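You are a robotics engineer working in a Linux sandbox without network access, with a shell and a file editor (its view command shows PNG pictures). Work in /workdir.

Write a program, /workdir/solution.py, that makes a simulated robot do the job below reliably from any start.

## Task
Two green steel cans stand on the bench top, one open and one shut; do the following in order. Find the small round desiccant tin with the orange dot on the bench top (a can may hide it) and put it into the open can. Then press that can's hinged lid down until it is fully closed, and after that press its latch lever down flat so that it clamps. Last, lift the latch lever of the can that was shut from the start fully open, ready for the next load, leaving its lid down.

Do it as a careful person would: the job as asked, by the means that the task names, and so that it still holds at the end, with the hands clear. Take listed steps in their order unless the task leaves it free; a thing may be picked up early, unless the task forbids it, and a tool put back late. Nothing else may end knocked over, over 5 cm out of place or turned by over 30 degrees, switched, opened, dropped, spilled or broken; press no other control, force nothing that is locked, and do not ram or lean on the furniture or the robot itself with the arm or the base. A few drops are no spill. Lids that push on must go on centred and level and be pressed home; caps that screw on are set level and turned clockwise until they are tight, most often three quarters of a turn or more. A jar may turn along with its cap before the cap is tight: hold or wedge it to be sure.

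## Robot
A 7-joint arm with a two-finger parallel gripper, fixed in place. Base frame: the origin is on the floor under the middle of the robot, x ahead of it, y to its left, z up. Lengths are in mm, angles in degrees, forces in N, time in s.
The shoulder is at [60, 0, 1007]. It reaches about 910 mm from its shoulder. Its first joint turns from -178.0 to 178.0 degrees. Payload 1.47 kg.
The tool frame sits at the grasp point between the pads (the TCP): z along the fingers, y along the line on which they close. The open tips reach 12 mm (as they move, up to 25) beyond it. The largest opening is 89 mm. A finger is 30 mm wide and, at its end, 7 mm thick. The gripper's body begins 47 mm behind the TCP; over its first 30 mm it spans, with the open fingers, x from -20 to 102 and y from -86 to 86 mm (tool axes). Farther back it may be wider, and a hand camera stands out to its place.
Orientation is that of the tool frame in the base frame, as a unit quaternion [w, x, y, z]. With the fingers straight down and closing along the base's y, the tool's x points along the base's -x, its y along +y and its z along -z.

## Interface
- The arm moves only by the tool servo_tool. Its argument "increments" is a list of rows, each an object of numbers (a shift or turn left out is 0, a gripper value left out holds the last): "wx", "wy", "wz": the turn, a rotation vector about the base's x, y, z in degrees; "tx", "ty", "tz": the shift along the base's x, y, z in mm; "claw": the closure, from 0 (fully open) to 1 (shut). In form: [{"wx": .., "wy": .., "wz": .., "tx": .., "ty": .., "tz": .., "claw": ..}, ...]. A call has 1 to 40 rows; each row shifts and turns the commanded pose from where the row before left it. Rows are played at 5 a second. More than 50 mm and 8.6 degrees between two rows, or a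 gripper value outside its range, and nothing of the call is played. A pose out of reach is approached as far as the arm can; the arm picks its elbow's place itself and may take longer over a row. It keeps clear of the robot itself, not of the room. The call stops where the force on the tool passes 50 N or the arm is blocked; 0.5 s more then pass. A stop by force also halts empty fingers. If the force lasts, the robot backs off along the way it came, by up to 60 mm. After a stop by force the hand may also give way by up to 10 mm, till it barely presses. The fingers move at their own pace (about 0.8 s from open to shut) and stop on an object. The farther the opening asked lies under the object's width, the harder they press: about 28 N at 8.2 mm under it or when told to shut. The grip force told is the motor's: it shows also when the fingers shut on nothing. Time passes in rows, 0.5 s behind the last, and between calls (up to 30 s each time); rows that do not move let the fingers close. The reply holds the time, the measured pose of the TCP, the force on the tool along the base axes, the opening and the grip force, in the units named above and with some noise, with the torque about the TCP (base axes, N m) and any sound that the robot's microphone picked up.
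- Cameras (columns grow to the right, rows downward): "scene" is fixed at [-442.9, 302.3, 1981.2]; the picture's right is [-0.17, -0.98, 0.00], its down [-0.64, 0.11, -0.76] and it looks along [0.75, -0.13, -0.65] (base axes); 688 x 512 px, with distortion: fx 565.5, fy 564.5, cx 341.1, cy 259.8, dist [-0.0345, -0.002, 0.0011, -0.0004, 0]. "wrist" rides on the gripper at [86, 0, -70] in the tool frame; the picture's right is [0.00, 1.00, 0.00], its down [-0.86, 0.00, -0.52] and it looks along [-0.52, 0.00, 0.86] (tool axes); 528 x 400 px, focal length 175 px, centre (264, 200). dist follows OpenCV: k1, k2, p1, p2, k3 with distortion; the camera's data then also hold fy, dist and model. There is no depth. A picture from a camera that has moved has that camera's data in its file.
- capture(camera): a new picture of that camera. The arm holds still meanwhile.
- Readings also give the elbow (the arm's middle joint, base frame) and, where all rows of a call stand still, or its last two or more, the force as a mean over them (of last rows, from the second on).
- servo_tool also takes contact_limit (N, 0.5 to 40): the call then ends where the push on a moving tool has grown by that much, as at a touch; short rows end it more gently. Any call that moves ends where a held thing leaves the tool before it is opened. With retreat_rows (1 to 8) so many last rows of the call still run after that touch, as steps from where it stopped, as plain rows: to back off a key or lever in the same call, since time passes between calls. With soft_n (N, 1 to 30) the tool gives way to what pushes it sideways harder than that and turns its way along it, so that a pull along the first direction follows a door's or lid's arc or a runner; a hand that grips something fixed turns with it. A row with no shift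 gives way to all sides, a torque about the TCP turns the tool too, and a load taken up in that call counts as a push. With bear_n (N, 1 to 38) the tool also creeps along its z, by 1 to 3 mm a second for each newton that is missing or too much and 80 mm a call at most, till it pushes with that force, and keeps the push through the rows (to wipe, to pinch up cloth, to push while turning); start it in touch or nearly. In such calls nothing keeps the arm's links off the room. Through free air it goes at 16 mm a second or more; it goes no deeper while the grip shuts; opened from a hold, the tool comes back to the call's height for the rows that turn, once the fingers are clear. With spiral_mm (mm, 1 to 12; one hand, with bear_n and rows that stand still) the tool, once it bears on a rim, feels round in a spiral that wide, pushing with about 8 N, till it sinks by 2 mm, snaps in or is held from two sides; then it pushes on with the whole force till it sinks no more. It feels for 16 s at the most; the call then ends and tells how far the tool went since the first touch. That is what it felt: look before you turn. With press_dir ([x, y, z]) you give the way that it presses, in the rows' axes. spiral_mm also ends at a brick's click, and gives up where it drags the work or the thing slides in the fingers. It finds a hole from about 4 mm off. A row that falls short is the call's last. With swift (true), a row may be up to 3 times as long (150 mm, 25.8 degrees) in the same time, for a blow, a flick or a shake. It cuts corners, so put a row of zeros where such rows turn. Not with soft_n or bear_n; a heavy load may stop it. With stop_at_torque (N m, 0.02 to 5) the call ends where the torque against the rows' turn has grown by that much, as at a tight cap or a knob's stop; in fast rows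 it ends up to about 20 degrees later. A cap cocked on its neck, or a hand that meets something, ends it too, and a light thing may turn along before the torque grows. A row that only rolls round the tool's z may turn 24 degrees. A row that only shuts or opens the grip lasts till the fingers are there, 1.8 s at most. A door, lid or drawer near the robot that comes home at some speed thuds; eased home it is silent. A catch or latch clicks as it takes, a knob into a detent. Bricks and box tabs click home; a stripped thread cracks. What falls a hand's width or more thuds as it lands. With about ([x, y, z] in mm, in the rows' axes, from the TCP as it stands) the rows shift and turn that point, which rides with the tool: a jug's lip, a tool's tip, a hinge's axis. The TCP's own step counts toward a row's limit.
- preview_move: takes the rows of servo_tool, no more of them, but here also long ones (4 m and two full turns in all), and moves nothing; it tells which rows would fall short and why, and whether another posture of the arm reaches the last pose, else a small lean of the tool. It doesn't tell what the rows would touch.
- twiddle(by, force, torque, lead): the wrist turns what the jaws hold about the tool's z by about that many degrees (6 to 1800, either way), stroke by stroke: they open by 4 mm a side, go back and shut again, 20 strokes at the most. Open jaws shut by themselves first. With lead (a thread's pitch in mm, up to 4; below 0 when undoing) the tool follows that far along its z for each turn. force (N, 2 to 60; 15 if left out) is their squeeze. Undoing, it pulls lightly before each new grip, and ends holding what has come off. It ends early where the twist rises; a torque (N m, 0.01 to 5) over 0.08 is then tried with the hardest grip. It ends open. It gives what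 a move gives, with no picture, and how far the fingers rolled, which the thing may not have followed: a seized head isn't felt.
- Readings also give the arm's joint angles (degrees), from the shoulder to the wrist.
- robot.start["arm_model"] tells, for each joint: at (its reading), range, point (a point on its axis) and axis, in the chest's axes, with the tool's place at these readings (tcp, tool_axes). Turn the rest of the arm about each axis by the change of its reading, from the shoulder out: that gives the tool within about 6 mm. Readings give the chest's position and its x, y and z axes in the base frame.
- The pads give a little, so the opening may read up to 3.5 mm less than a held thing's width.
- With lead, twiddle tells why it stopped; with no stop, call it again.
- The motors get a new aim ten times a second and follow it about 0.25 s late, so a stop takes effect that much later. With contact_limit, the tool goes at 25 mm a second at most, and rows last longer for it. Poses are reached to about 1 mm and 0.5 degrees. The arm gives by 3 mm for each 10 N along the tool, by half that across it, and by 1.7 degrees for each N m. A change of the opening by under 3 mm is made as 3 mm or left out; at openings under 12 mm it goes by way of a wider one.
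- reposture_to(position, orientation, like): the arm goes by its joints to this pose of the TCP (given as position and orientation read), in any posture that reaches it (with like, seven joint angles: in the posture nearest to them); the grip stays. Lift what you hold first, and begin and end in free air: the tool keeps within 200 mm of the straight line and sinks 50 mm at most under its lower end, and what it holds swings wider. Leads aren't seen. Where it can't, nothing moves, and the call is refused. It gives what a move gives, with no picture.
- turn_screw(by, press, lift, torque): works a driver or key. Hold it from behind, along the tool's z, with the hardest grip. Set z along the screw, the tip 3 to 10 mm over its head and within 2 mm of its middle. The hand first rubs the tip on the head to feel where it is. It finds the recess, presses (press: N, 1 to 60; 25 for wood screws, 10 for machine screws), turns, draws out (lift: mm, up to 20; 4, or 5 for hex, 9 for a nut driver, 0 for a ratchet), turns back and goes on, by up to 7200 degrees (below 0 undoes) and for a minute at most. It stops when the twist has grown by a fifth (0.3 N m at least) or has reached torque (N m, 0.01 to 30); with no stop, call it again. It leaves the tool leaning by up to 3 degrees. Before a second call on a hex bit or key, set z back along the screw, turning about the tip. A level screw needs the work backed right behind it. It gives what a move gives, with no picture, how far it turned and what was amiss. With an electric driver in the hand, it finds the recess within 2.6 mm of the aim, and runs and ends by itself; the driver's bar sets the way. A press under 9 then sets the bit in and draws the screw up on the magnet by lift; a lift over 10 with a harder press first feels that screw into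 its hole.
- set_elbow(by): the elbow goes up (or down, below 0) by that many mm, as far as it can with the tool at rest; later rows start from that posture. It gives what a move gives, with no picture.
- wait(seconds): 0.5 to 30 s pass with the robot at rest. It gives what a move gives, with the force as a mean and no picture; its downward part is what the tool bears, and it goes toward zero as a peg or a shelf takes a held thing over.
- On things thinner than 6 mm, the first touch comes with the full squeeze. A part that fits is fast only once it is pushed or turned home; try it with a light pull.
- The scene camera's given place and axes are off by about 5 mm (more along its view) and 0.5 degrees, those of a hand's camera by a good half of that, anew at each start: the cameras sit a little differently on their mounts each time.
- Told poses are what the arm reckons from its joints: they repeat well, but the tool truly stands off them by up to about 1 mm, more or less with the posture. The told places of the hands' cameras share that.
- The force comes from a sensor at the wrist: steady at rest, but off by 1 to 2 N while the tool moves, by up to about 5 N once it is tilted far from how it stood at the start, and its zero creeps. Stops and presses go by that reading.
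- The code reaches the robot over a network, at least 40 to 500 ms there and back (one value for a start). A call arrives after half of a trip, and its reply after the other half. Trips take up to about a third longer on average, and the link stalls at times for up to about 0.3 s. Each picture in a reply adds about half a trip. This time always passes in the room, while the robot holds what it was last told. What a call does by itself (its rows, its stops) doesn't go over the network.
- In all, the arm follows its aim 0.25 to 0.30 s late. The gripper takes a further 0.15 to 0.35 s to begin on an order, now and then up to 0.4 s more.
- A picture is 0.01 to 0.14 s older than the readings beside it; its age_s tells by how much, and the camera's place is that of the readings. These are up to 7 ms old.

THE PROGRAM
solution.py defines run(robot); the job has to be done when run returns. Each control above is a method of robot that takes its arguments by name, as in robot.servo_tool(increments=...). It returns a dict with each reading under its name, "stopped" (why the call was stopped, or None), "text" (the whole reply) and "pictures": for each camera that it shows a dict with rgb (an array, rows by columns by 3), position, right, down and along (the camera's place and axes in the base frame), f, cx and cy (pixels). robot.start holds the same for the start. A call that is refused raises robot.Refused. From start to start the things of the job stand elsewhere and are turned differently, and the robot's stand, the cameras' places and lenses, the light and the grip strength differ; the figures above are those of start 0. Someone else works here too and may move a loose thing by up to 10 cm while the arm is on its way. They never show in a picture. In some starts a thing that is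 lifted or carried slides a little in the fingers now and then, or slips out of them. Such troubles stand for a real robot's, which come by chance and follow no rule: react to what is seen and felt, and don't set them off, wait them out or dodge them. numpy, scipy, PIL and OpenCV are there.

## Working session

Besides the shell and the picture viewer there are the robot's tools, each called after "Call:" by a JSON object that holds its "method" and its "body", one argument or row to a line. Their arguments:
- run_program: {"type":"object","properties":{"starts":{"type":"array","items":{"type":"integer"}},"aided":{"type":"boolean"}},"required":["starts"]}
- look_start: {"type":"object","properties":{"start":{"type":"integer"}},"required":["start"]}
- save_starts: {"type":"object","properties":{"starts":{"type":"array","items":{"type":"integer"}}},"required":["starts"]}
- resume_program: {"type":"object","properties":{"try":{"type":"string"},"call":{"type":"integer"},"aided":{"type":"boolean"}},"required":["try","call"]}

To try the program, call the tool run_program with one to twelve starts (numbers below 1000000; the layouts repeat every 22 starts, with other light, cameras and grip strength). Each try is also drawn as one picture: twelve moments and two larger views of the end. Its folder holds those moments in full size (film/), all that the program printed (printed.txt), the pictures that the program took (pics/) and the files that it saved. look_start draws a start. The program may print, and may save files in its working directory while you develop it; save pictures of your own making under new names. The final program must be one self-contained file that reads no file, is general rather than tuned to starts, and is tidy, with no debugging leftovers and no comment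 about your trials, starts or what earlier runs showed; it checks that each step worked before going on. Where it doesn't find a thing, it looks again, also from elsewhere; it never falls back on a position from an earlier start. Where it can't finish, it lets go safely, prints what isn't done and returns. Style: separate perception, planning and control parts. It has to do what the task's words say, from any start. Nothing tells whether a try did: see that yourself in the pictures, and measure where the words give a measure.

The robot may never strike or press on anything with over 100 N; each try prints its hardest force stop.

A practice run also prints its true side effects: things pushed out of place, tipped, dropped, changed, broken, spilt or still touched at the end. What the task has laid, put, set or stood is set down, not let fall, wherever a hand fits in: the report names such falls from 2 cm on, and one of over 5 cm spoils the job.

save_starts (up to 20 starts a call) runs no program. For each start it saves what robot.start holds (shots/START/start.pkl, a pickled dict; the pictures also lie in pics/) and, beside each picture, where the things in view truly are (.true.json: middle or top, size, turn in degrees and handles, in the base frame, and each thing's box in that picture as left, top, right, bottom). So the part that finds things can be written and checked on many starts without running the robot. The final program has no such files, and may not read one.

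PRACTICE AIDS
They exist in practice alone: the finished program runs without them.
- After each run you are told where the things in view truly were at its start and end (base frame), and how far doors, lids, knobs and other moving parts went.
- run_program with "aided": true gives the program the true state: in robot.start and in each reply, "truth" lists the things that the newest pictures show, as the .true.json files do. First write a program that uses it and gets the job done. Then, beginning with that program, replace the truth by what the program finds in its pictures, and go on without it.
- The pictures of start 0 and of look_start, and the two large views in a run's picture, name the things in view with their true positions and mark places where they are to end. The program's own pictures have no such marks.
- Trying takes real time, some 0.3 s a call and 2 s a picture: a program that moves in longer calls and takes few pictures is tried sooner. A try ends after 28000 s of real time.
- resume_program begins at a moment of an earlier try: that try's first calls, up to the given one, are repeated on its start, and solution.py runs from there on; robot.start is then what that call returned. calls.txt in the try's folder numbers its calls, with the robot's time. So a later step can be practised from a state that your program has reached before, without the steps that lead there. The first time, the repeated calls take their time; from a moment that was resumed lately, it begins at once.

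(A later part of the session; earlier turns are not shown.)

```bash
cd /workdir && cat src/40_ctrl.py src/50_job.py
```

```text
# ======================================================================================
# Control
# ======================================================================================

class Arm:
    """Drives the robot. Keeps its latest reply, the pose it was told to take and the way it came there."""

    def __init__(self, robot, planner):
        self.robot, self.planner, self.model = robot, planner, planner.model
        self.reading = robot.start
        self.aim, self.trail, self.clicks = self.pose, [], 0

    @property
    def pose(self):
        return reading_pose(self.reading)

    @property
    def posture(self):
        return np.array(self.reading["joint angles"], float)

    @property
    def opening(self):
        return float(self.reading["opening"])

    def holds(self, width):
        return self.reading["grasp_force"] > 4 and -5 < self.opening - width < 3

    def _call(self, control, aim, **arguments):
        """Use one of the robot's controls. False if it was stopped or fell short of `aim`."""
        try:
            self.reading = getattr(self.robot, control)(**arguments)
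        except self.robot.Refused:
            return False
        self.clicks += any("heard" in line and "click" in line for line in self.reading["text"].splitlines())
        arrived = not self.reading["stopped"] and np.linalg.norm(self.pose.origin - aim.origin) < 8
        self.aim = aim if arrived else self.pose
        return arrived

    def move(self, poses, speed=100.0, **options):
        """Go through tool poses on straight lines, at `speed` mm/s. False if the move ended early."""
        rows, aims = [], [self.aim]
        for pose in poses:
            at = aims[-1]
            shift, spin = pose.origin - at.origin, turn_between(at.axes, pose.axes)
            count = int(max(np.linalg.norm(shift) / (speed / 5), np.linalg.norm(spin) / 5)) + 1
            rows += [dict(zip(("tx", "ty", "tz", "wx", "wy", "wz"), (np.r_[shift, spin] / count).tolist()))] * count
            aims += [Frame(at.origin + shift * k / count, turn(spin, k / count) @ at.axes) for k in range(1, count + 1)]
        for first in range(0, len(rows), 40):
            way = aims[first:first + 41]
            arrived = self._call("servo_tool", way[-1], increments=rows[first:first + 40], **options)
            gaps = [np.linalg.norm(pose.origin - self.pose.origin) for pose in way]
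            self.trail += way[:-1] if arrived else way[:max(int(np.argmin(gaps)), 1)]
            if not arrived:
                return False
        return True

    def back_out(self):
        """Go back the way the tool came since it was last in free air."""
        way, self.trail = self.trail[::-1], []
        self.move(way)
        self.trail = []

    def grip(self, opening):
        self._call("servo_tool", self.aim, increments=[{"claw": float(np.clip(1 - opening / self.model.OPEN, 0, 1))}])

    def unload(self):
        """Sink by small steps until what the hand had lifted a little comes to rest."""
        load = self.reading["ft_force"][2]
        for _ in range(5):
            self.move([self.aim.shifted(-UP * 0.8)])
            if self.reading["ft_force"][2] > load + 0.8:
                return

    def travel(self, goal, obstacles, opening=None, allowed=None):
        """Bring the arm to a posture through free air, and the fingers to an opening. False if there is no way."""
        self.trail = []
        regrip = opening is not None and abs(opening - self.opening) > 3
        if regrip and self.planner.room(self.posture, obstacles, opening)[0] > 10:
            self.grip(opening)
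            regrip = False
        for _ in range(3):
            route = self.planner.route(self.posture, goal, obstacles, self.opening, allowed)
            if route is None:
                return False
            legs = [leg for a, b in zip([self.posture] + route, route) for leg in self.planner.legs(a, b)]
            if all(self._go_by_joints(leg) for leg in legs) or self._stands_at(self.model.tool_frame(goal)):
                if regrip:
                    self.grip(opening)
                return True
        return False

    def _stands_at(self, pose):
        shift, spin = pose.origin - self.pose.origin, turn_between(self.pose.axes, pose.axes)
        return np.linalg.norm(shift) < 8 and np.linalg.norm(spin) < 3

    def _go_by_joints(self, posture):
        """One straight joint move, halved where it is refused. False if it ended in another posture."""
        pose = self.model.tool_frame(posture)
        x, y, z, w = Rotation.from_matrix(pose.axes).as_quat().tolist()
        before = self.reading
        arrived = self._call("reposture_to", pose, position=pose.origin.tolist(), orientation=[w, x, y, z],
                             like=posture.tolist())
        if self.reading is before:
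            middle = (self.posture + posture) / 2
            return np.abs(posture - middle).max() > 5 and self._go_by_joints(middle) and self._go_by_joints(posture)
        if self.reading["stopped"]:
            raise Failure("the arm was stopped on its way: " + self.reading["stopped"])
        return arrived and np.abs(self.posture - posture).max() < 15

    def picture(self, camera):
        return self.robot.capture(camera=camera)["pictures"][camera]


# ======================================================================================
# The job
# ======================================================================================

class Job:
    """The steps of the job. Each checks its own outcome, and raises Failure where that is wrong."""
    TRIES = 5
    CAMERAS = ("wrist", "scene")

    def __init__(self, robot):
        self.model = ArmModel(robot.start)
        self.planner, self.observer = Planner(self.model), Observer(self.model)
        self.arm = Arm(robot, self.planner)
        self.views = [self.observer.view(name, robot.start["pictures"][name], self.arm.posture, self.arm.opening)
                      for name in self.CAMERAS]
        self.tin_axis, self.decoys = UP, []

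    @property
    def scene(self):
        return self.observer.scene

    @property
    def holding_tin(self):
        return self.arm.holds(2 * TIN_RADIUS)

    def carry_out(self):
        steps = [("finding the two cans", self.find_cans),
                 ("making sure that a can is open", self.open_load_can),
                 ("putting the tin into the open can", self.load_tin),
                 ("closing that can's lid", self.close_lid),
                 ("clamping its latch", self.clamp_latch),
                 ("lifting the other can's latch lever", self.lift_spare_lever)]
        for number, (name, step) in enumerate(steps):
            if not self.attempt(name, step, self.TRIES):
                self.attempt("letting go", self.let_go, 2)
                print("Not done:", "; ".join(name for name, _ in steps[number:]))
                return
        print("The job is done.")

    def attempt(self, name, step, tries):
        for _ in range(tries):
            try:
                step()
                return True
            except Failure as failure:
                print(f"While {name}: {failure}")
                self.arm.back_out()
        return False

    # ---------------------------------------------------------------------------- looking and going

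    def take_pictures(self):
        self.views = [self.observer.view(name, self.arm.picture(name), self.arm.posture, self.arm.opening)
                      for name in self.CAMERAS]

    def inspect(self):
        """Take new pictures and bring the places of the cans up to date. True if one had been moved."""
        self.take_pictures()
        return self.observer.follow_cans(self.views)

    def go_to(self, strokes, boxes):
        """Go to the beginning of the best way to make one of the strokes, and return its plan."""
        def over_bench(postures):
            return self.scene.bench.holds(self.model.tool_poses(postures)[0], 30)

        tried = []
        for plan in self.planner.plans(self.arm.posture, *strokes):
            if len(tried) < 4 and all(np.abs(plan.posture - posture).max() > 20 for posture in tried):
                tried.append(plan.posture)
                for rule in (over_bench, None) if self.holding_tin else (None,):
                    if self.arm.travel(plan.posture, Obstacles(boxes), plan.stroke.OPENING, rule):
                        return plan
        raise Failure("no way was found for the arm")

    def look(self, points, target, distance, more=(), **ranges):
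        """Bring the hand's camera to see some points, keeping clear of the boxes in `more` as well."""
        screens = self.scene.boxes()
        boxes = screens + list(more)
        self.go_to([Look(self.model, boxes, screens, points, target, distance, **ranges)], boxes)

    def survey(self, can, more=(), extra=np.zeros((0, 3))):
        """Look down on a can from nearby."""
        self.look(np.vstack([can.rim(), extra]), can.rim().mean(0), (230, 400), more)

    def approach(self, make_strokes, check=None, more=()):
        """Go to the beginning of a stroke, look again from there, and return a plan that fits what is seen."""
        for _ in range(4):
            strokes = make_strokes()
            plan = self.go_to(strokes, self.scene.boxes() + list(more))
            moved = self.inspect()
            if check:
                check()
            stroke = make_strokes()[strokes.index(plan.stroke)]
            plan = None if moved else self.planner.adjust(self.arm.posture, stroke, plan.variant)
            if plan:
                self.follow(plan.poses["hover"], "the arm could not get into place")
                self.arm.trail = []
                return plan
        raise Failure("things kept being elsewhere than expected")

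    def follow(self, poses, trouble, **options):
        if not self.arm.move(poses, **options):
            raise Failure(trouble)

    # ---------------------------------------------------------------------------- the steps

    def find_cans(self):
        """Read the cans from the first pictures, and then again after a closer look at each."""
        views = list(self.views)
        possible = self.observer.find_cans(views)
        for index in (LOAD, SPARE):
            boxes = [box for can in possible for box in can.boxes()]
            if self.observer.tracker:
                self.survey(self.scene.cans[index], boxes, self.scene.cans[1 - index].rim()[::3])
            else:
                boxes.append(BASE.box((220, -1000, 0), (1200, 1000, BENCH_TOP + 300)))
                target = np.array([450, self.planner.random.uniform(-300, 500), BENCH_TOP + Can.HEIGHT])
                self.go_to([Look(self.model, boxes, [], target[None], target, (450, 650))], boxes)
            self.take_pictures()
            views += self.views
            possible = self.observer.find_cans(views)
        if not self.observer.tracker:
            raise Failure("two cans were not seen")
        self.observer.follow_cans(self.views)
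        can = self.scene.load_can
        if not can.lid and self.observer.likeliest_lever(views, LOAD, [can, replace(can, yaw=can.yaw + 180)]) != can:
            self.observer.turn_round(LOAD)

    def open_load_can(self):
        """Where both cans stand shut, the one that is not in the spare can's place has to be opened first."""
        if not self.scene.load_can.lever:
            try:
                self.swing(lambda: [LiftLever(self.scene, LOAD)], "lever")
            except Failure:
                self.observer.turn_round(LOAD)
                raise
            self.observer.assume(LOAD, lever=Can.LEVER_OPEN)
        if not self.scene.load_can.lid:
            self.swing(lambda: [RaiseLid(self.scene)], "lid's handle")
            self.observer.assume(LOAD, lid=Can.LID_OPEN)
            self.survey(self.scene.load_can)

    def load_tin(self):
        if not self.holding_tin:
            self.search_tin()
            if self.scene.load_can.covers(self.scene.tin):
                return
            self.pick_tin()
        self.place_tin()

    def search_tin(self):
        """Find the tin, looking wherever it could still be hidden."""
        self.inspect()
        spots = self.observer.hiding_places()
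        for _ in range(8):
            if self.observer.find_tin(self.views, decoys=self.decoys):
                return
            spots = self.observer.unseen(self.views, spots)
            if not len(spots):
                break
            crowds = (np.linalg.norm(spots[:, None] - spots, axis=2) < 120).sum(1)
            likely = crowds / (1 + (np.linalg.norm(spots - self.scene.load_can.frame.origin, axis=1) / 350) ** 4)
            target = spots[np.argmax(likely)]
            self.look(spots[np.linalg.norm(spots - target, axis=1) < 250], target, (250, 600))
            self.inspect()
        self.decoys = []
        raise Failure("the tin was not found")

    def pick_tin(self):
        def find_again():
            expected = self.scene.tin
            if not self.observer.find_tin(self.views[:1], expected, 160):
                self.decoys.append(expected)
                raise Failure("the tin is not where it was seen")

        plan = self.approach(lambda: [PickTin(self.scene)], find_again)
        self.follow(plan.poses["descend"], "the fingers met something over the tin", contact_limit=6)
        self.arm.grip(0)
        if not self.holding_tin:
            self.arm.grip(PickTin.OPENING)
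            raise Failure("the fingers missed the tin")
        self.tin_axis = self.arm.pose.axes[2]
        self.follow(plan.poses["lift"], "the tin could not be lifted", speed=60)

    def place_tin(self):
        def still_held():
            if not self.holding_tin:
                raise Failure("the tin slipped out of the fingers")

        plan = self.approach(lambda: [PlaceTin(self.scene, self.tin_axis)], still_held)
        down = self.arm.move(plan.poses["descend"], contact_limit=6)
        still_held()
        if not down:
            raise Failure("the hand met the can")
        seat = plan.poses["seat"][0]
        self.arm.move([seat.shifted(seat.axes[:, 2] * 22)], 15, contact_limit=4)
        self.arm.grip(PlaceTin.RELEASE)
        self.arm.back_out()
        self.inspect()
        if not (self.observer.find_tin(self.views[:1], seat.origin, 100) and self.scene.load_can.covers(self.scene.tin)):
            raise Failure("the tin is not seen in the can")

    def close_lid(self):
        """Until the fingers have felt the lid in its shut place, the arm also keeps clear of its open place."""
        opened = replace(self.scene.load_can, lid=Can.LID_OPEN)
        standing = opened.lid_boxes() + opened.lever_boxes()
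        if self.scene.load_can.lid:
            self.lower_lid()
        self.survey(self.scene.load_can, standing)
        self.inspect()
        plan = self.approach(lambda: [PressLid(self.scene, standing)], more=standing)
        touch = plan.poses["touch"][0]
        self.follow(plan.poses["near"], "the fingers met something over the lid", contact_limit=6)
        self.arm.move([touch.shifted(-UP * 14)], 15, contact_limit=14)
        height = self.arm.pose.origin[2] - touch.origin[2]
        self.arm.back_out()
        if height < -8:
            self.observer.assume(LOAD, lid=Can.LID_OPEN)
            raise Failure("the lid still stands open")
        if height > 2.5:
            raise Failure(f"the lid stands {height:.0f} mm over its shut place")

    def lower_lid(self):
        plan = self.approach(lambda: [LowerLid(self.scene)])
        self.follow(plan.poses["insert"], "the fingers met the lid's edge", contact_limit=5)
        self.arm.grip(LowerLid.NARROW)
        self.follow(plan.poses["lower"], "the lid did not come down", speed=70)
        self.follow(plan.poses["withdraw"], "the finger stuck under the lid", speed=20)
        self.arm.move(plan.poses["leave"])
        self.arm.trail = []
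        self.observer.assume(LOAD, lid=0.0)

    def clamp_latch(self):
        plan = self.approach(lambda: [PressLever(self.scene), PressLeverFromSide(self.scene)])
        clicks, home = self.arm.clicks, plan.poses["home"][0]
        outward = self.scene.load_can.frame.axes[:, 0]
        if self.arm.move(plan.poses["push"], 40, contact_limit=6):
            self.arm.move([home.shifted(-outward * 7)], 8, contact_limit=4)
        gap = (self.arm.pose.origin - home.origin) @ outward
        if not (abs(gap) < 4 or self.arm.clicks > clicks):
            raise Failure(f"the lever stands {gap:.0f} mm off the can")
        self.observer.assume(LOAD, lever=0.0)
        self.arm.move(plan.poses["leave"], 50)
        self.arm.trail = []

    def lift_spare_lever(self):
        self.survey(self.scene.spare_can)
        self.inspect()
        self.swing(lambda: [LiftLever(self.scene, SPARE)], "lever")
        self.observer.assume(SPARE, lever=Can.LEVER_OPEN)
        angle = self.spare_lever_angle()
        if angle < Can.LEVER_OPEN - 5:
            self.observer.assume(SPARE, lever=angle)
            raise Failure(f"the lever is seen only {angle:.0f} degrees open")

    def swing(self, make_strokes, part):
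        """Pinch a hinged part, swing it open and let go of it."""
        plan = self.approach(make_strokes)
        self.follow(plan.poses["approach"], f"the fingers met something at the {part}", contact_limit=5)
        self.arm.grip(0)
        if not self.arm.holds(plan.stroke.WIDTH):
            self.arm.grip(plan.stroke.OPENING)
            raise Failure(f"the fingers missed the {part}")
        self.arm.move(plan.poses["swing"], 25, contact_limit=15)
        done = np.linalg.norm(self.arm.pose.origin - plan.poses["swing"][-1].origin) < 8
        if not (done and self.arm.holds(plan.stroke.WIDTH)):
            self.arm.move(self.arm.trail[::-1][:1])
            self.arm.grip(plan.stroke.OPENING)
            raise Failure(f"the {part} did not swing open")
        self.arm.unload()
        self.arm.grip(plan.stroke.OPENING)
        self.arm.move(plan.poses["leave"][1:], 50)
        self.arm.trail = []

    def spare_lever_angle(self):
        """Look at the spare can's lever from aslant, and measure how far it stands open."""
        can = self.scene.spare_can
        swept = [replace(can, lever=angle) for angle in (0, 35, Can.LEVER_OPEN)]
        points = np.vstack([c.lip_frame.point([(4, y, -Can.LIP_LENGTH) for y in (-28, 28)]) for c in swept])
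        boxes = self.scene.boxes() + [box for c in swept for box in c.lever_boxes()]
        screens = self.scene.load_can.boxes() + can.body_boxes() + can.lid_boxes()
        self.go_to([Look(self.model, boxes, screens, points, points.mean(0), (160, 300), (30, 65),
                         (can.yaw + side - 25, can.yaw + side + 25)) for side in (-80, 80)], boxes)
        self.inspect()
        guesses = [replace(self.scene.spare_can, lever=angle) for angle in np.arange(0.0, Can.LEVER_OPEN + 1, 2)]
        return self.observer.likeliest_lever(self.views, SPARE, guesses).lever

    def let_go(self):
        """Put the tin back on the bench if it is still in the hand."""
        if self.holding_tin:
            stroke = PickTin(self.scene)
            stroke.OPENING = None
            plan = self.go_to([stroke], self.scene.boxes())
            self.arm.move(plan.poses["descend"], contact_limit=4)
            self.arm.grip(PickTin.OPENING)
            self.arm.back_out()


def run(robot):
    Job(robot).carry_out()
```

```bash
cd /workdir && cat src/22_cans.py src/24_track.py src/26_tin.py src/28_observer.py
```

```text
class CanSearch:
    """Finds cans roughly, by how well their outlines cover the green paint in some views."""
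    REGION = BASE.box((0, -750, BENCH_TOP), (1050, 950, BENCH_TOP + 560))

    def __init__(self, views):
        self.views, self.bundles, paint, dark = views, [], [], []
        self.random = np.random.default_rng(0)
        for view in views:
            step, weight = (9, 0.5) if view.name == "wrist" else (view.focal[0] / 65, 1.0)
            pixels = view.grid(step).reshape(-1, 2)
            rays = view.rays(pixels)
            keep = view.shows(pixels) & np.isfinite(first_hits(view.camera.origin, rays, [self.REGION]))
            self.bundles.append((view.camera.origin, rays[keep].astype(np.float32)))
            for values, image in ((paint, view.paint), (dark, view.darkness)):
                values.append(weight * sample(cv2.GaussianBlur(image, (0, 0), step / 4), pixels[keep]))
        self.paint, self.dark = np.concatenate(paint), np.concatenate(dark)

    def _hits(self, boxes, places):
        """Which rays meet the boxes of a can at the origin, when it is put at each of the places."""
        turns = Rotation.from_rotvec(np.radians(places[:, 2:]) * UP).as_matrix()
        spin = turns[:1] if np.ptp(places[:, 2]) == 0 else turns
        parts = []
        for origin, rays in self.bundles:
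            local = np.einsum("ni,nij->nj", origin - places * [1, 1, 0], turns)
            hit = np.zeros((len(places), len(rays)), bool)
            for box in boxes:
                start = ((local - box.centre) @ box.axes).astype(np.float32)[:, None]
                hit |= np.isfinite(entry_depths(start, rays @ (spin @ box.axes).astype(np.float32), box.half))
            parts.append(hit)
        return np.hstack(parts)

    def _cover(self, can, places):
        """The rays that meet the body, and those that meet only the lid, whose inside is black."""
        model = can.moved_to((0, 0, 0))
        block = model.frame.box((-Can.HALF_LENGTH, -Can.HALF_WIDTH, 0), (Can.HALF_LENGTH, Can.HALF_WIDTH, 186))
        body = self._hits([block], places)
        lid = self._hits(model.lid_boxes()[:1] + model.lever_boxes()[:1], places) if can.lid else np.zeros_like(body)
        return body, lid & ~body

    def unexplained(self, can):
        """The rays that pass a can."""
        if can is None:
            return np.ones(len(self.paint), bool)
        body, lid = self._cover(can, can.place[None])
        return ~(body | lid)[0]

    def scores(self, can, places, beside=None):
        """How much is explained by the can at each of the places, over what the can `beside` explains."""
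        body, lid = self._cover(can, np.atleast_2d(places))
        left = self.unexplained(beside)
        return body @ (self.paint * left) + lid @ (self.dark * left)

    def polish(self, can, beside, spread=16.0):
        """Move a can to the best place nearby."""
        place = can.place
        for scale in spread * 0.65 ** np.arange(5):
            places = np.vstack([place, place + self.random.normal(size=(30, 3)) * [scale, scale, scale / 2.5]])
            place = places[np.argmax(self.scores(can, places, beside))]
        return can.moved_to(place)

    def best_place(self, can, beside, low=(100, -650), high=(950, 850), yaws=range(0, 180, 15)):
        """The best place within a region for a can of this shape, or None if no paint is seen there."""
        spots = np.stack(np.meshgrid(*(np.arange(a, b, 25.0) for a, b in zip(low, high))), -1).reshape(-1, 2)
        if beside is not None:
            spots = spots[np.linalg.norm(spots - beside.place[:2], axis=1) > 2 * Can.HALF_WIDTH]
        column = np.stack([np.c_[spots, np.full(len(spots), BENCH_TOP + z)] for z in (40, 90, 140)])
        votes = []
        for view in self.views:
            pixels = view.project(column)
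            shown = view.shows(pixels)
            votes.append((sample(view.paint, pixels) * shown).sum(0) / np.maximum(shown.sum(0), 1))
        spots = spots[(np.min(votes, 0) > -0.6) & (np.max(votes, 0) > 0.1)]
        if not len(spots):
            return None
        grids = [np.c_[spots, np.full(len(spots), yaw)] for yaw in yaws]
        scores = np.concatenate([self.scores(can, places, beside) for places in grids])
        return self.polish(can.moved_to(np.vstack(grids)[np.argmax(scores)]), beside) if scores.max() > 10 else None

    def pairs(self, earlier):
        """Readings of the views as (score, can, shut can or None); the `earlier` pairs compete as well."""
        first = self.best_place(Can(0, 0, 0), None)
        if first is None:
            return []
        second = self.best_place(Can(0, 0, 0), first)
        readings = [(first, second)] + earlier
        for body, other in ((first, second), (second, first)):
            if body is not None:
                opened = replace(body, lid=Can.LID_OPEN, lever=Can.LEVER_OPEN)
                for yaw in (body.yaw, body.yaw + 180):
                    found = self.best_place(opened, other, body.place[:2] - 100, body.place[:2] + 101,
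                                            yaw + np.arange(-45, 46, 15))
                    readings += [(found, other)] if found else []
        ranked = []
        for can, shut in readings:
            shut = shut and self.polish(shut, can)
            can = self.polish(can, shut, 8.0)
            score = self.scores(can, can.place, shut)[0] + (self.scores(shut, shut.place)[0] if shut else 0)
            ranked.append((float(score), can, shut))
        return ranked


GLARE = 0.42  # pixels by which a light background eats into a dark outline


def box_edges(box, spacing, margin):
    """Points along the twelve edges of a box, and the direction of the edge at each."""
    points, directions = [], []
    for k in range(3):
        run = box.half[k] - margin
        if run > 0:
            steps = np.linspace(-run, run, int(2 * run / spacing) + 2)[:, None] * np.eye(3)[k]
            for signs in ((1, 1), (1, -1), (-1, 1), (-1, -1)):
                points.append(steps + np.insert(signs, k, 0) * box.half)
                directions.append(np.tile(np.eye(3)[k], (len(steps), 1)))
    return np.vstack(points) @ box.axes.T + box.centre, np.vstack(directions) @ box.axes.T


@dataclass
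class Edges:
    """Points of a can's outline in one view, and where the picture has its edge near each."""
    points: np.ndarray
    normals: np.ndarray
    found: np.ndarray
    offsets: np.ndarray
    slop: np.ndarray
    bare: np.ndarray

    @property
    def agreeing(self):
        return np.abs(self.offsets) < 1.0 + self.slop

    @property
    def support(self):
        return int(self.agreeing.sum() - self.bare.sum())


def find_edges(view, can, boxes, screens, reach, spacing=9.0):
    """Match the outline of some of a can's boxes with dark-to-light edges up to `reach` mm from it.

    `screens` are other things, which may hide the outline.
    """
    origin = view.camera.origin
    points, directions = map(np.vstack, zip(*(box_edges(box, spacing, 5.0) for box in boxes)))
    pixels = view.project(points)
    keep = view.shows(pixels, 4)
    points, directions, pixels = points[keep], directions[keep], pixels[keep]
    normals = unit(view.project(points + directions) - pixels + 1e-9)[:, ::-1] * [1, -1]
    own = can.outline_boxes()

    def covered(offset):
        return np.isfinite(first_hits(origin, view.rays(pixels + offset * normals), own))

    normals *= np.where(covered(0.2), -1, 1)[:, None]
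    keep = ~covered(0.2) & ~covered(2.5) & covered(-0.2) & covered(-1.2) & in_sight(origin, points, screens)
    keep &= view.shows(pixels + 3 * normals) & view.shows(pixels - 3 * normals)
    points, pixels, normals = points[keep], pixels[keep], normals[keep]

    scale = view.focal[0] / view.camera.local(points)[:, 2]
    steps = np.arange(-26.0, 26.1, 0.5)
    track = pixels[:, None] + steps[:, None] * normals[:, None]
    profile = sample(view.grey, track)
    rise = np.roll(profile, -2, 1) - np.roll(profile, 2, 1)
    inner = np.roll(profile, 4, 1)
    peak = (rise >= np.roll(rise, 1, 1)) & (rise > np.roll(rise, -1, 1))
    limit = np.minimum(reach * scale + 1.5, 23)[:, None]
    dark = sample(view.darkness, track)
    painted = (inner < 0.62) & (np.roll(dark, 5, 1) + np.roll(dark, 9, 1) > -0.3)
    fit = peak & painted & (np.abs(steps) < limit) & view.shows(track)
    strength = np.where(fit, rise / (inner + 0.15), 0)
    best = np.argmax(np.minimum(strength, 0.8) * np.exp(-0.5 * (steps / limit) ** 2), axis=1)
    rows = np.arange(len(points))
    before, here, after = (rise[rows, (best + k) % len(steps)] for k in (-1, 0, 1))
    offsets = steps[best] + 0.25 * (before - after) / np.minimum(before - 2 * here + after, -1e-9)
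    offsets = np.where(strength[rows, best] > 0.14, offsets + GLARE, np.nan)
    bare = dark[:, (steps < -1.9) & (steps > -6)].min(1) < -0.5
    return Edges(can.frame.local(points), normals, pixels + offsets[:, None] * normals, offsets, 0.8 * scale, bare)


class Tracker:
    """Holds the places of the two cans and the mounting errors of the cameras, and refines them by edges."""
    CANS = (slice(0, 3), slice(3, 6))
    CAMERAS = {"wrist": slice(6, 12), "scene": slice(12, 18)}
    ROUGH, DRIFT = np.array([15.0, 15.0, 5.0]), np.array([0.8, 0.8, 0.2])

    def __init__(self, cans):
        self.shapes = list(cans)
        self.state = np.r_[cans[0].place, cans[1].place, np.zeros(12)]
        spreads = np.r_[self.ROUGH, self.ROUGH, [3, 3, 3], [0.35] * 3, [5, 5, 10], [0.5] * 3]
        self.covariance = np.diag(spreads ** 2)

    def can(self, index, state=None):
        return self.shapes[index].moved_to((self.state if state is None else state)[self.CANS[index]])

    def camera(self, view, state=None):
        error = (self.state if state is None else state)[self.CAMERAS[view.name]]
        return view.told.child(error[:3], turn(error[3:], 1))

    def doubt(self, index):
        """How far, in mm, the ends of a can may be from where they are thought to be."""
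        x, y, yaw = np.diag(self.covariance)[self.CANS[index]]
        return float(np.sqrt(x + y + yaw * np.radians(Can.HALF_LENGTH) ** 2))

    def put(self, index, can):
        """Forget where a can was, and take a rough new place for it."""
        part = self.CANS[index]
        self.shapes[index], self.state[part] = can, can.place
        self.covariance[part], self.covariance[:, part] = 0, 0
        self.covariance[part, part] = np.diag(self.ROUGH ** 2)

    def loosen(self, index):
        """Allow for a can having been nudged."""
        part = self.CANS[index]
        self.covariance[part, part] += np.diag((4 * self.DRIFT) ** 2)

    def edges(self, view, index, fixtures, reach):
        view.camera = self.camera(view)
        can = self.can(index)
        return find_edges(view, can, can.outline_boxes()[:4], fixtures + self.can(1 - index).outline_boxes(), reach)

    def refine(self, views, fixtures):
        """Take in new views. Returns, for each can, how many points of its outline they bear out."""
        self.covariance[:6, :6] += np.diag(np.tile(self.DRIFT, 2) ** 2)
        prior, firmness = self.state.copy(), np.linalg.inv(self.covariance)
        reaches = (20, 12, 6, 3, 2) if max(self.doubt(0), self.doubt(1)) > 8 else (9, 5, 2)
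        for reach in reaches:
            matches = [(view, index, self.edges(view, index, fixtures, reach)) for view in views for index in (0, 1)]
            matches = [match for match in matches if np.isfinite(match[2].offsets).sum() > 5]
            information = firmness
            for _ in range(3 if matches else 0):
                errors = self._errors(matches, self.state)
                slopes = np.column_stack([self._errors(matches, self.state + step) - errors
                                          for step in np.eye(18) * 0.01]) / 0.01
                weights = self._weights(matches) / (1 + (errors / (0.5 * reach)) ** 2)
                information = firmness + slopes.T @ (weights[:, None] * slopes)
                self.state = self.state - np.linalg.solve(
                    information, slopes.T @ (weights * errors) + firmness @ (self.state - prior))
        self.covariance = np.linalg.inv(information)
        return [sum(self.edges(view, index, fixtures, 2).support for view in views) for index in (0, 1)]

    def _errors(self, matches, state):
        """How far each found edge is off the outline, in standard deviations."""
        errors = []
        for view, index, edges in matches:
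            pixels = view.project(self.can(index, state).frame.point(edges.points), self.camera(view, state))
            error = ((pixels - edges.found) * edges.normals).sum(1) / np.hypot(0.6, edges.slop)
            errors.append(error[np.isfinite(edges.offsets)])
        return np.concatenate(errors)

    @staticmethod
    def _weights(matches):
        """Neighbouring points err alike, so that each outline only counts as a few of them."""
        weights = []
        for view, _, edges in matches:
            count = np.isfinite(edges.offsets).sum()
            weights.append(np.full(count, min(0.4, (25 if view.name == "wrist" else 12) / count)))
        return np.concatenate(weights)




def level_picture(view, centre, span, step):
    """A view redrawn on the level plane through `centre`. Returns the plane's points and their colours."""
    offsets = np.arange(-span, span + 1, step)
    plane = centre + np.stack(np.broadcast_arrays(offsets[:, None], offsets[None], 0.0), -1)
    pixels = view.project(plane).astype(np.float32)
    return plane, cv2.remap(view.rgb, pixels[..., 0], pixels[..., 1], cv2.INTER_LINEAR)


def ring_offsets(radius, count):
    angles = np.linspace(0, 2 * np.pi, count, endpoint=False)
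    return radius * np.column_stack([np.cos(angles), np.sin(angles)])


def find_dots(view, centre, span):
    """Orange dots in a ring of grey, as (strength, place), on the level plane through `centre`."""
    step = 2.0
    plane, colours = level_picture(view, centre, span, step)
    red, green, blue = cv2.split(cv2.GaussianBlur(colours, (0, 0), 2.5 / step))
    total = red + green + blue + 0.1
    warmth, redness = (red - blue) / total, (red - green) / total
    dots = []
    for peak in np.argwhere((warmth == ndimage.maximum_filter(warmth, 9)) & (warmth > 0.06) & (red - blue > 0.04)):
        here, ring = tuple(peak), (peak + ring_offsets(21 / step, 12))[:, ::-1]
        ring_warmth = sample(warmth, ring)
        rise, unevenness = warmth[here] - np.median(ring_warmth), np.ptp(ring_warmth)
        if rise < 0.08 or unevenness > 0.4 * rise or abs(np.median(ring_warmth)) > 0.07:
            continue
        hue = (redness[here] - np.median(sample(redness, ring))) / rise
        near = tuple(slice(max(k - 8, 0), k + 9) for k in peak)
        share = np.clip(5 * (warmth[near] - warmth[here]) / rise + 3, 0, 1)
        diameter = 2 * step * np.sqrt(share.sum() / np.pi)
        if 0.33 < hue < 0.8 and 11 < diameter < 26 and np.median(sample(total, ring)) > 0.45 * total[here]:
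            dots.append((float(rise - 2 * unevenness), np.average(plane[near].reshape(-1, 3), 0, share.ravel())))
    return dots


class Observer:
    """Turns pictures into a Scene, and keeps that up to date."""
    OPEN_BONUS, CLOSE_CALL = 15.0, 45.0

    def __init__(self, model):
        self.model, self.whites = model, {}
        self.tracker = self.bench = self.tin = None

    def view(self, name, picture, posture, opening):
        view = View(name, picture, self.model, posture, opening, self.whites.get(name))
        self.whites[name] = view.white
        if self.tracker:
            view.camera = self.tracker.camera(view)
        return view

    @property
    def scene(self):
        return Scene(self.bench, self.tracker.can(LOAD), self.tracker.can(SPARE), self.tin)

    def assume(self, index, **angles):
        """Take note of a new angle of a can's lid or lever; the hand may have nudged the can meanwhile."""
        self.tracker.shapes[index] = replace(self.tracker.shapes[index], **angles)
        self.tracker.loosen(index)

    def turn_round(self, index):
        """Take note that a shut can has its latch at the other end."""
        self.tracker.state[self.tracker.CANS[index]] += [0, 0, 180]

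    def find_cans(self, views):
        """Start afresh from these views. Returns every can that they may show, on any likely reading."""
        earlier = [self.scene.cans] if self.tracker else []
        readings = [(score + self.OPEN_BONUS * bool(can.lid), can, shut)
                    for score, can, shut in CanSearch(views).pairs(earlier)]
        readings.sort(key=lambda reading: -reading[0])
        self.tracker = None
        if readings and readings[0][2]:
            _, can, shut = readings[0]
            roles = [(can, shut)] if can.lid else [(can, shut), (shut, can)]
            pairs = [(load, replace(spare, yaw=spare.yaw + half)) for load, spare in roles for half in (0, 180)]
            self.tracker = Tracker(max(pairs, key=lambda pair: self._trays_seen(views, Bench(pair[1]))))
            self.tracker.refine(views, Bench(self.tracker.can(SPARE)).boxes())
            self.bench = Bench(self.tracker.can(SPARE))
        return [can for score, *cans in readings if score > readings[0][0] - self.CLOSE_CALL for can in cans if can]

    @staticmethod
    def _trays_seen(views, bench):
        """How well the views show brass where this bench would have its trays; its front must face the robot."""
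        votes = 0.0
        for view in views:
            pixels = view.project(bench.tray_tops())
            red, blue = (sample(view.rgb[..., k], pixels[view.shows(pixels)]) for k in (0, 2))
            votes += np.sum(red > 1.35 * blue + 0.03)
        return votes + 20 * (bench.frame.local(np.zeros(3))[0] < 0)

    def follow_cans(self, views):
        """Refine the places of the cans, and find them again if they were moved. True if one was."""
        fixtures, search, moved = self.bench.boxes(), CanSearch(views), False
        staying = deepcopy(self.tracker).refine(views, fixtures)
        for index in (LOAD, SPARE):
            can, other = self.tracker.can(index), self.tracker.can(1 - index)
            rough = search.best_place(can, other, can.place[:2] - 125, can.place[:2] + 126,
                                      can.yaw + np.arange(-30, 31, 15))
            rivals = []
            for guess in [rough or can] + [replace(can, yaw=can.yaw + twist) for twist in (-7, 0, 7)]:
                tracker = deepcopy(self.tracker)
                tracker.put(index, guess)
                rivals.append((tracker.refine(views, fixtures)[index], tracker.can(index)))
            support, found = max(rivals, key=lambda rival: rival[0])
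            near = np.linalg.norm(found.frame.origin - can.frame.origin) < 25  # may be a neighbour's edge
            if support > staying[index] + 0.2 * abs(staying[index]) + (40 if near else 20):
                self.tracker.put(index, found)
                moved = True
        self.tracker.refine(views, fixtures)
        bench = Bench(self.tracker.can(SPARE))
        if (self.bench.has_in_place(self.tracker.can(SPARE))
                or self._trays_seen(views, bench) > self._trays_seen(views, self.bench) + 15):
            self.bench = bench
        return moved

    def likeliest_lever(self, views, index, cans):
        """Which of these guesses at a can has its lever where the views show an outline."""
        screens = self.bench.boxes() + self.tracker.can(1 - index).outline_boxes()

        def support(can):
            edges = [find_edges(view, can, can.outline_boxes()[4:], screens, 2, 3.0) for view in views]
            return sum(np.where(part.agreeing, 1, -0.6).sum() for part in edges)

        return max(cans, key=support)

    def find_tin(self, views, near=None, span=900.0, decoys=()):
        """Look for the tin on the bench top or on the open can's floor. True if it was seen."""
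        centre = np.r_[(600.0, 0.0) if near is None else near[:2], BENCH_TOP + TIN_HEIGHT]
        screens, sightings = self.scene.boxes(), []
        for view in views:
            for strength, place in find_dots(view, centre, span):
                if (self.bench.holds(place, -100) and in_sight(view.camera.origin, place[None], screens)[0]
                        and all(np.linalg.norm(place - decoy) > 50 for decoy in decoys)):
                    sightings.append((strength, np.linalg.norm(place - view.camera.origin), place))
        if sightings:
            clearest = max(sightings, key=lambda sighting: sighting[0])[2]
            same = [sighting for sighting in sightings if np.linalg.norm(sighting[2] - clearest) < 50]
            self.tin = min(same, key=lambda sighting: sighting[1])[2]
        return bool(sightings)

    def hiding_places(self):
        """A grid of the places within reach where the tin may lie."""
        spots = np.stack(np.meshgrid(np.arange(-300, 1000, 30.0), np.arange(-900, 901, 30.0),
                                     [BENCH_TOP + TIN_HEIGHT]), -1).reshape(-1, 3)
        spots = spots[self.bench.holds(spots) & (np.linalg.norm(spots - self.model.shoulder, axis=1) < 950)]
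        return spots[Obstacles(self.scene.boxes()[1:]).distances(spots).min(1) > TIN_RADIUS - 8]

    def unseen(self, views, spots):
        """Those of the spots where none of the views would have shown the whole tin."""
        rings = spots[:, None] + np.c_[ring_offsets(TIN_RADIUS - 10, 4), np.zeros(4)]
        seen = np.zeros(len(spots), bool)
        for view in views:
            origin = view.camera.origin
            sharp = view.focal[0] * (origin[2] - spots[:, 2]) / ((spots - origin) ** 2).sum(1) > 0.17
            seen |= sharp & (view.shows(view.project(rings)) & in_sight(origin, rings, self.scene.boxes())).all(1)
        return spots[~seen]
```

```bash
cd /workdir && cat dev/dbg.py dev/trace.py dev/lib.py dev/sub.py tmp/feas3.py; ls runs | tail -40; ls shots
```

```text
# ---- development helpers
import time as _time
np.set_printoptions(precision=1,suppress=True,linewidth=170)
import builtins as _b
def log(*a):
    with open('trace.txt','a') as f: _b.print(*a,file=f)
class Spy:
    def __init__(s,robot,verbose=True): s.r=robot;s.start=robot.start;s.Refused=robot.Refused;s.truth=robot.start.get('truth');s.v=verbose;s.n=0;s.bad=0;s.known={};s.keep(s.truth)
    def keep(s,T):
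        if not T: return
        s.truth=T
    def __getattr__(s,name):
        f=getattr(s.r,name)
        def call(**k):
            try: r=f(**k)
            except s.r.Refused as e:
                log('REFUSED',name,e,np.array(k.get('like',[])).round());s.bad+=1;raise
            s.n+=1;s.keep(r.get('truth'))
            if 'position' in r and s.v:
                extra=''
                if name=='reposture_to': extra=' dq %.0f'%np.abs(np.array(r['joint angles'])-k['like']).max()
                snd=[l[:60] for l in r['text'].split('\n') if l.split(':')[0] not in ('time','position','orientation','ft_force','torque','opening','grasp_force','joint angles','elbow','chest position','chest axes','mean force',"joints allow a turn about the tool's z of")]
                log(f"#{s.n} {name[:5]} t{r['time']:.0f}",np.array(r['position']),'F',np.array(r['ft_force']),'op',r['opening'],r['grasp_force'],'q',np.array(r['joint angles']).round().astype(int).tolist(),extra,snd or '',
                      [t['now'] for t in (s.truth or []) if t['name'].startswith('can l')])
            return r
        return call
def true_things(T):
    out={}
    for t in T:
        if 'desiccant' in t['name']: out['tin']=np.array(t['centre'])
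    lids=[t for t in T if t['name']=='can lid'];levers=[t for t in T if t['name']=='can latch']
    for t in T:
        if t['name'].startswith('waiting') and 'centre' in t:
            yaw=t['yaw']+90;u=turn(UP,yaw)[:,0];c=np.array(t['centre'])-4.5*u
            lid=[l for l in lids if np.linalg.norm(np.array(l['pivot'][:2])-(c-150.5*u)[:2])<20]
            can=Can(c[0],c[1],yaw,lid[0]['now'] if lid else 103.)
            lev=[l for l in levers if np.linalg.norm(np.array(l['pivot'])-can.lever_frame.origin)<20]
            out['open']=replace(can,lever=lev[0]['now'] if lev else 70.)
    for l in levers:
        if 'open' in out and np.linalg.norm(np.array(l['pivot'])-out['open'].lever_frame.origin)<20: continue
        if l['pivot'][2]>1100: continue
        u=np.cross(UP,unit(l['axis']));c=np.array(l['pivot'])-155*u
        out['shut']=Can(c[0],c[1],np.degrees(np.arctan2(u[1],u[0])),0,l['now'])
    return out
def true_bench(shut): return Bench(shut)


# ---- development tracing (not part of the final program)
def _wrap(cls,name,after):
    f=getattr(cls,name)
    def g(self,*a,**k):
        t=_time.process_time();r=f(self,*a,**k);after(self,r,a,_time.process_time()-t);return r
    setattr(cls,name,g)
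def _pl(p): return ' '.join((type(p.stroke).__name__,' '.join('%s=%.0f'%(a[:5],b) for a,b in vars(p.variant).items()),'room %.1f score %.0f'%(p.room,p.score),str(p.posture.round().astype(int).tolist()))) if p else None
def _cans(o):
    if not o.tracker: return None
    return ' '.join('%s lid %.0f +-%.1f'%(o.tracker.can(i).place,o.tracker.can(i).lid,o.tracker.doubt(i)) for i in(0,1))+' cam %s'%o.tracker.state[6:9]
_wrap(Planner,'plans',lambda s,r,a,t:log('  plans',len(r),'%.1fs'%t,_pl(r[0] if r else None)))
_wrap(Planner,'adjust',lambda s,r,a,t:log('  adjust',_pl(r)))
_wrap(Planner,'route',lambda s,r,a,t:(r is None or t>2) and log('  route',r and len(r),'%.1fs'%t))
_wrap(Observer,'find_cans',lambda s,r,a,t:log('  find_cans','%.1fs'%t,len(r),_cans(s)))
_wrap(Observer,'follow_cans',lambda s,r,a,t:log('  follow','%.1fs'%t,'MOVED' if r else '',_cans(s)))
_wrap(Observer,'find_tin',lambda s,r,a,t:log('  find_tin',r,s.tin))
_wrap(Observer,'likeliest_lever',lambda s,r,a,t:log('  lever',a[1],r.lever,r.yaw))
import pickle as _pickle
_REC=[];_SPY=[None];_count={'wrist':0,'scene':0}
_view=Observer.view
def _v(self,name,picture,posture,opening):
    v=_view(self,name,picture,posture,opening);v.rec=(name,_count[name],posture,opening,v.white);_count[name]+=1;return v
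Observer.view=_v
_follow=Observer.follow_cans
def _f(self,views):
    t=self.tracker
    _REC.append(dict(views=[v.rec for v in views],state=t.state.copy(),cov=t.covariance.copy(),shapes=[tuple(map(float,(c.x,c.y,c.yaw,c.lid,c.lever))) for c in t.shapes],bench=(self.bench.frame.origin,self.bench.frame.axes),truth=_SPY[0].truth))
    return _follow(self,views)
Observer.follow_cans=_f
_run=run
def run(robot):
    spy=_SPY[0]=Spy(robot);_run(spy);print('refused',spy.bad)
    _pickle.dump((_REC,{k:v for k,v in robot.start.items() if k!='pictures'}),open('rec.pkl','wb'))
def print(*a): _b.print(*a);log(*a)
import sys,time,glob,pickle;sys.path.insert(0,'/workdir/dev')
import vis
exec(''.join(open(f).read() for f in sorted(glob.glob('/workdir/src/*.py'))+['/workdir/dev/dbg.py']))
SAVED=sorted(int(p.split('/')[-1]) for p in glob.glob('/workdir/shots/*'))
def start_views(s):
    st=vis.load(s);m=ArmModel(st)
    return st,m,[View(n,st['pictures'][n],m,np.array(st['joint angles']),st['opening']) for n in('scene','wrist')]
def full_truth(s):
    T=true_things(vis.truth(s))
    if s>21:
        T0=true_things(vis.truth(s%22));T={**T0,**T}
    return T
def show(v,cans=(),k=1,paint=False,col=(0,0,255)):
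    im=np.clip(v.rgb*220,0,255).astype(np.uint8)[:,:,::-1].copy();im=(255*(im/255.)**.75).astype(np.uint8)
    if paint: im=cv2.cvtColor(((v.paint+1)*127).astype(np.uint8),cv2.COLOR_GRAY2BGR)
    im=cv2.resize(im,None,fx=k,fy=k,interpolation=cv2.INTER_CUBIC)
    for c in cans:
        for b in c.outline_boxes():
            C=np.array([b.centre+b.axes@(b.half*[i,j,l]) for i in(-1,1) for j in(-1,1) for l in(-1,1)])
            for i in range(8):
                for d in(1,2,4):
                    if not i&d:
                        for u in (v.project(np.linspace(C[i],C[i|d],30))+.5)*k:
                            if 0<=u[0]<im.shape[1] and 0<=u[1]<im.shape[0]: im[int(u[1]),int(u[0])]=col
    return im
def sheet(ims,cols,out='/workdir/tmp/a.png'):
    h=max(i.shape[0] for i in ims);w=max(i.shape[1] for i in ims)
    ims=[np.pad(i,((0,h-i.shape[0]),(0,w-i.shape[1]),(0,0))) for i in ims]
    while len(ims)%cols: ims.append(ims[0]*0)
    cv2.imwrite(out,np.vstack([np.hstack(ims[i:i+cols]) for i in range(0,len(ims),cols)]))
def run_views(run,s):
    import re,os
    st,m,V=start_views(s);L=[]
    for l in open(f'/workdir/runs/{run}/printed.txt'):
        g=re.search(r' op ([\d.-]+) [\d.-]+ q \[([^\]]*)\]',l)
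        if g: L.append((np.array(list(map(float,g.group(2).split(',')))),float(g.group(1))))
    out=[]
    C=np.array([m.tool_frame(q).point([86,0,-70]) for q,_ in L]);D=np.array([m.tool_frame(q).axes@[-.52,0,.855] for q,_ in L])
    for f in sorted(glob.glob(f'/workdir/runs/{run}/pics/*_wrist.png'))[1:]:
        p=vis.loadpic(f[:-4]);i=np.argmin(np.linalg.norm(C-p['position'],axis=1)+300*np.linalg.norm(D-p['along'],axis=1))
        v=View('wrist',p,m,L[i][0],L[i][1],V[1].white);v.id=os.path.basename(f)[:3];out.append(v)
    return st,m,V,out
def recs(run):
    R,st=pickle.load(open(f'/workdir/runs/{run}/rec.pkl','rb'))
    files={n:sorted(glob.glob(f'/workdir/runs/{run}/pics/*_{n}.png')) for n in('wrist','scene')}
    st['pictures']={n:vis.loadpic(files[n][0][:-4]) for n in files};m=ArmModel(st)
    for r in R:
        o=Observer(m);t=o.tracker=Tracker([Can(*c) for c in r['shapes']]);t.state=r['state'].copy();t.covariance=r['cov'].copy()
        o.bench=Bench(t.can(1));o.bench.frame=Frame(*r['bench'])
        V=[]
        for n,k,q,op,w in r['views']:
            o.whites[n]=w;v=o.view(n,vis.loadpic(files[n][k][:-4]),q,op);v.id=files[n][k].split('/')[-1][:3];V.append(v)
        yield o,V,r['truth']
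def true_cans(T,scene):
    out=[None,None]
    for t in T:
        if t['name']=='can lid' or (t['name']=='can latch' and t['pivot'][2]<1070):
            u=np.cross(UP,unit(t['axis']));c=np.array(t['pivot'])+(150.5 if t['name']=='can lid' else -155)*u
            k=int(np.argmin([np.linalg.norm(c[:2]-s.place[:2]) for s in scene.cans]))
            if out[k] is None or t['name']=='can lid': out[k]=Can(c[0],c[1],np.degrees(np.arctan2(u[1],u[0])))
    return out
def err(c,t):
    if t is None: return -1
    return max(np.linalg.norm(c.frame.point([x,0,0])-t.frame.point([x,0,0])) for x in(-150,150))
def sub(p,*pairs):
    s=open('/workdir/'+p).read()
    for a,b in pairs:
        assert s.count(a)==1,(p,a,s.count(a))
        s=s.replace(a,b)
    open('/workdir/'+p,'w').write(s)
exec(open('/workdir/dev/lib.py').read())
st=vis.load(3);m=ArmModel(st);pl=Planner(m);q=np.array(st['joint angles'])
spare=Can(670,200,180);u=unit([156,-263,0]);c=np.array([397,-155,0])+150.5*u;load=Can(c[0],c[1],np.degrees(np.arctan2(u[1],u[0])));print(load)
B=Bench(spare);tin=np.array([551,-624,894.])
def go(*s):
    t=time.time();P=pl.plans(q,*s);p=P[0] if P else None
    print(type(s[0]).__name__,len(P),'%.1fs'%(time.time()-t),p and (type(p.stroke).__name__,{k:round(float(v),2) for k,v in vars(p.variant).items()},round(p.room,1),p.posture.round()))
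S=lambda **k:Scene(B,replace(load,**k),spare,tin)
go(LiftLever(S(),0));go(RaiseLid(S(lever=70)));go(PickTin(S(lid=103,lever=70)));go(PlaceTin(S(lid=103,lever=70),UP));go(LowerLid(S(lid=103,lever=70)))
o=replace(load,lid=103,lever=70);go(PressLid(S(lever=70),o.lid_boxes()+o.lever_boxes()));go(PressLever(S(lever=70)),PressLeverFromSide(S(lever=70)));go(LiftLever(S(),1))
002_start1
004_start3
006_start2
007_start13
008_start7
009_start12
009_start7
010_start6
011_start13
012_start13
013_start0
013_start13
014_start1
014_start2
014_start4
014_start5
015_start0
016_start3
017_start10
017_start11
017_start6
017_start7
017_start8
017_start9
018_start11
018_start12
018_start14
018_start15
018_start16
018_start17
019_start18
019_start19
019_start20
019_start21
019_start22
019_start35
0
1
10
11
12
13
14
15
16
17
18
19
2
20
21
22
23
24
25
26
3
30
32
4
47
5
6
69
7
8
9
91
```

```bash
cd /workdir && ls shots/3 shots/3/pics runs/016_start3 runs/004_start3; cat shots/3/pics/*scene.true.json | head -c 3000; echo; cat shots/47/pics/*scene.true.json | head -c 2500; echo;  cat runs/016_start3/printed.txt | head -30
```

```text
runs/004_start3:
pics

runs/016_start3:
pics

shots/3:
pics
start.pkl

shots/3/pics:
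000_scene.json
000_scene.png
000_scene.true.json
000_wrist.json
000_wrist.png
000_wrist.true.json
{"time_s": 0.0, "things": [{"name": "orange-dot desiccant tin", "centre": [551.0, -624.0, 887.0], "size": [52.0, 52.0, 14.0], "yaw": -141.0, "tilt": 0, "foot_top_z": [880.0, 894.0], "box": [429, 430, 449, 449]}, {"name": "can lid", "centre": [475.0, -286.0, 1066.0], "handles": [[476.0, -289.0, 1085.0]], "moves": "turns", "axis": [-0.86, -0.51, 0.0], "pivot": [397.0, -155.0, 1061.0], "now": -0.0, "shut_open": [0.0, 103.0], "box": [324, 272, 437, 357]}, {"name": "can latch", "centre": [555.0, -422.0, 1022.0], "handles": [[560.0, -431.0, 989.0]], "moves": "turns", "axis": [-0.86, -0.51, 0.0], "pivot": [553.0, -418.0, 1064.0], "now": 0.0, "shut_open": [0.0, 70.0], "box": [411, 332, 428, 367]}, {"name": "can latch", "centre": [510.0, 200.0, 1022.0], "handles": [[501.0, 200.0, 989.0]], "moves": "turns", "axis": [0.0, 1.0, 0.0], "pivot": [515.0, 200.0, 1064.0], "now": -0.0, "shut_open": [0.0, 70.0], "box": [343, 210, 353, 237]}, {"name": "waiting unmarked steel can", "centre": [476.0, -289.0, 971.0], "size": [156.0, 305.0, 183.0], "yaw": -150.0, "tilt": 0, "foot_top_z": [880.0, 1063.0], "box": [324, 275, 434, 393]}, {"name": "can lid", "centre": [668.0, 200.0, 1066.0], "handles": [[665.0, 200.0, 1085.0]], "moves": "turns", "axis": [0.0, 1.0, 0.0], "pivot": [821.0, 200.0, 1061.0], "now": -0.0, "shut_open": [0.0, 103.0], "box": [345, 192, 436, 230]}]}
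{"time_s": 0.0, "things": [{"name": "orange-dot desiccant tin", "centre": [551.0, -624.0, 887.0], "size": [52.0, 52.0, 14.0], "yaw": -141.0, "tilt": 0, "foot_top_z": [880.0, 894.0], "box": [429, 438, 450, 457]}, {"name": "can lid", "centre": [475.0, -286.0, 1066.0], "handles": [[476.0, -289.0, 1085.0]], "moves": "turns", "axis": [-0.86, -0.51, 0.0], "pivot": [397.0, -155.0, 1061.0], "now": -0.0, "shut_open": [0.0, 103.0], "box": [320, 283, 434, 363]}, {"name": "can latch", "centre": [555.0, -422.0, 1022.0], "handles": [[560.0, -431.0, 989.0]], "moves": "turns", "axis": [-0.86, -0.51, 0.0], "pivot": [553.0, -418.0, 1064.0], "now": 0.0, "shut_open": [0.0, 70.0], "box": [410, 338, 426, 374]}, {"name": "can latch", "centre": [510.0, 200.0, 1022.0], "handles": [[501.0, 200.0, 989.0]], "moves": "turns", "axis": [0.0, 1.0, 0.0], "pivot": [515.0, 200.0, 1064.0], "now": -0.0, "shut_open": [0.0, 70.0], "box": [337, 225, 347, 252]}, {"name": "waiting unmarked steel can", "centre": [476.0, -289.0, 971.0], "size": [156.0, 305.0, 183.0], "yaw": -150.0, "tilt": 0, "foot_top_z": [880.0, 1063.0], "box": [320, 302, 432, 403]}, {"name": "can lid", "centre": [668.0, 200.0, 1066.0], "handles": [[665.0, 200.0, 1085.0]], "moves": "turns", "axis": [0.0, 1.0, 0.0], "pivot": [821.0, 200.0, 1061.0], "now": -0.0, "shut_open": [0.0, 103.0], "box": [339, 207, 430, 244]}]}cat: runs/016_start3/printed.txt: No such file or directory
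```

Call:
{"method": "look_start", "body": {
  "start": 3
}}

```text
time: 0.0
position: [326.0, -20.7, 1229.8]
orientation: [0.0, 0.0, 1.0, 0.0]
ft_force: [0.0, 0.0, 0.0]
torque: [0.0, 0.0, 0.0]
opening: 88.8
grasp_force: 0.1
joint angles: [86.5, -53.1, -32.5, 96.5, -32.6, 126.9, -135.5]
elbow: [75.9, -208.9, 1218.1]
chest position: [-0.1, 0.0, 1007.0]
chest axes: [[1.0, 0.0, 0.0], [0.0, 1.0, 0.0], [0.0, 0.0, 1.0]]
pictures: runs/020_start3/pics/000_scene.png, runs/020_start3/pics/000_wrist.png
```

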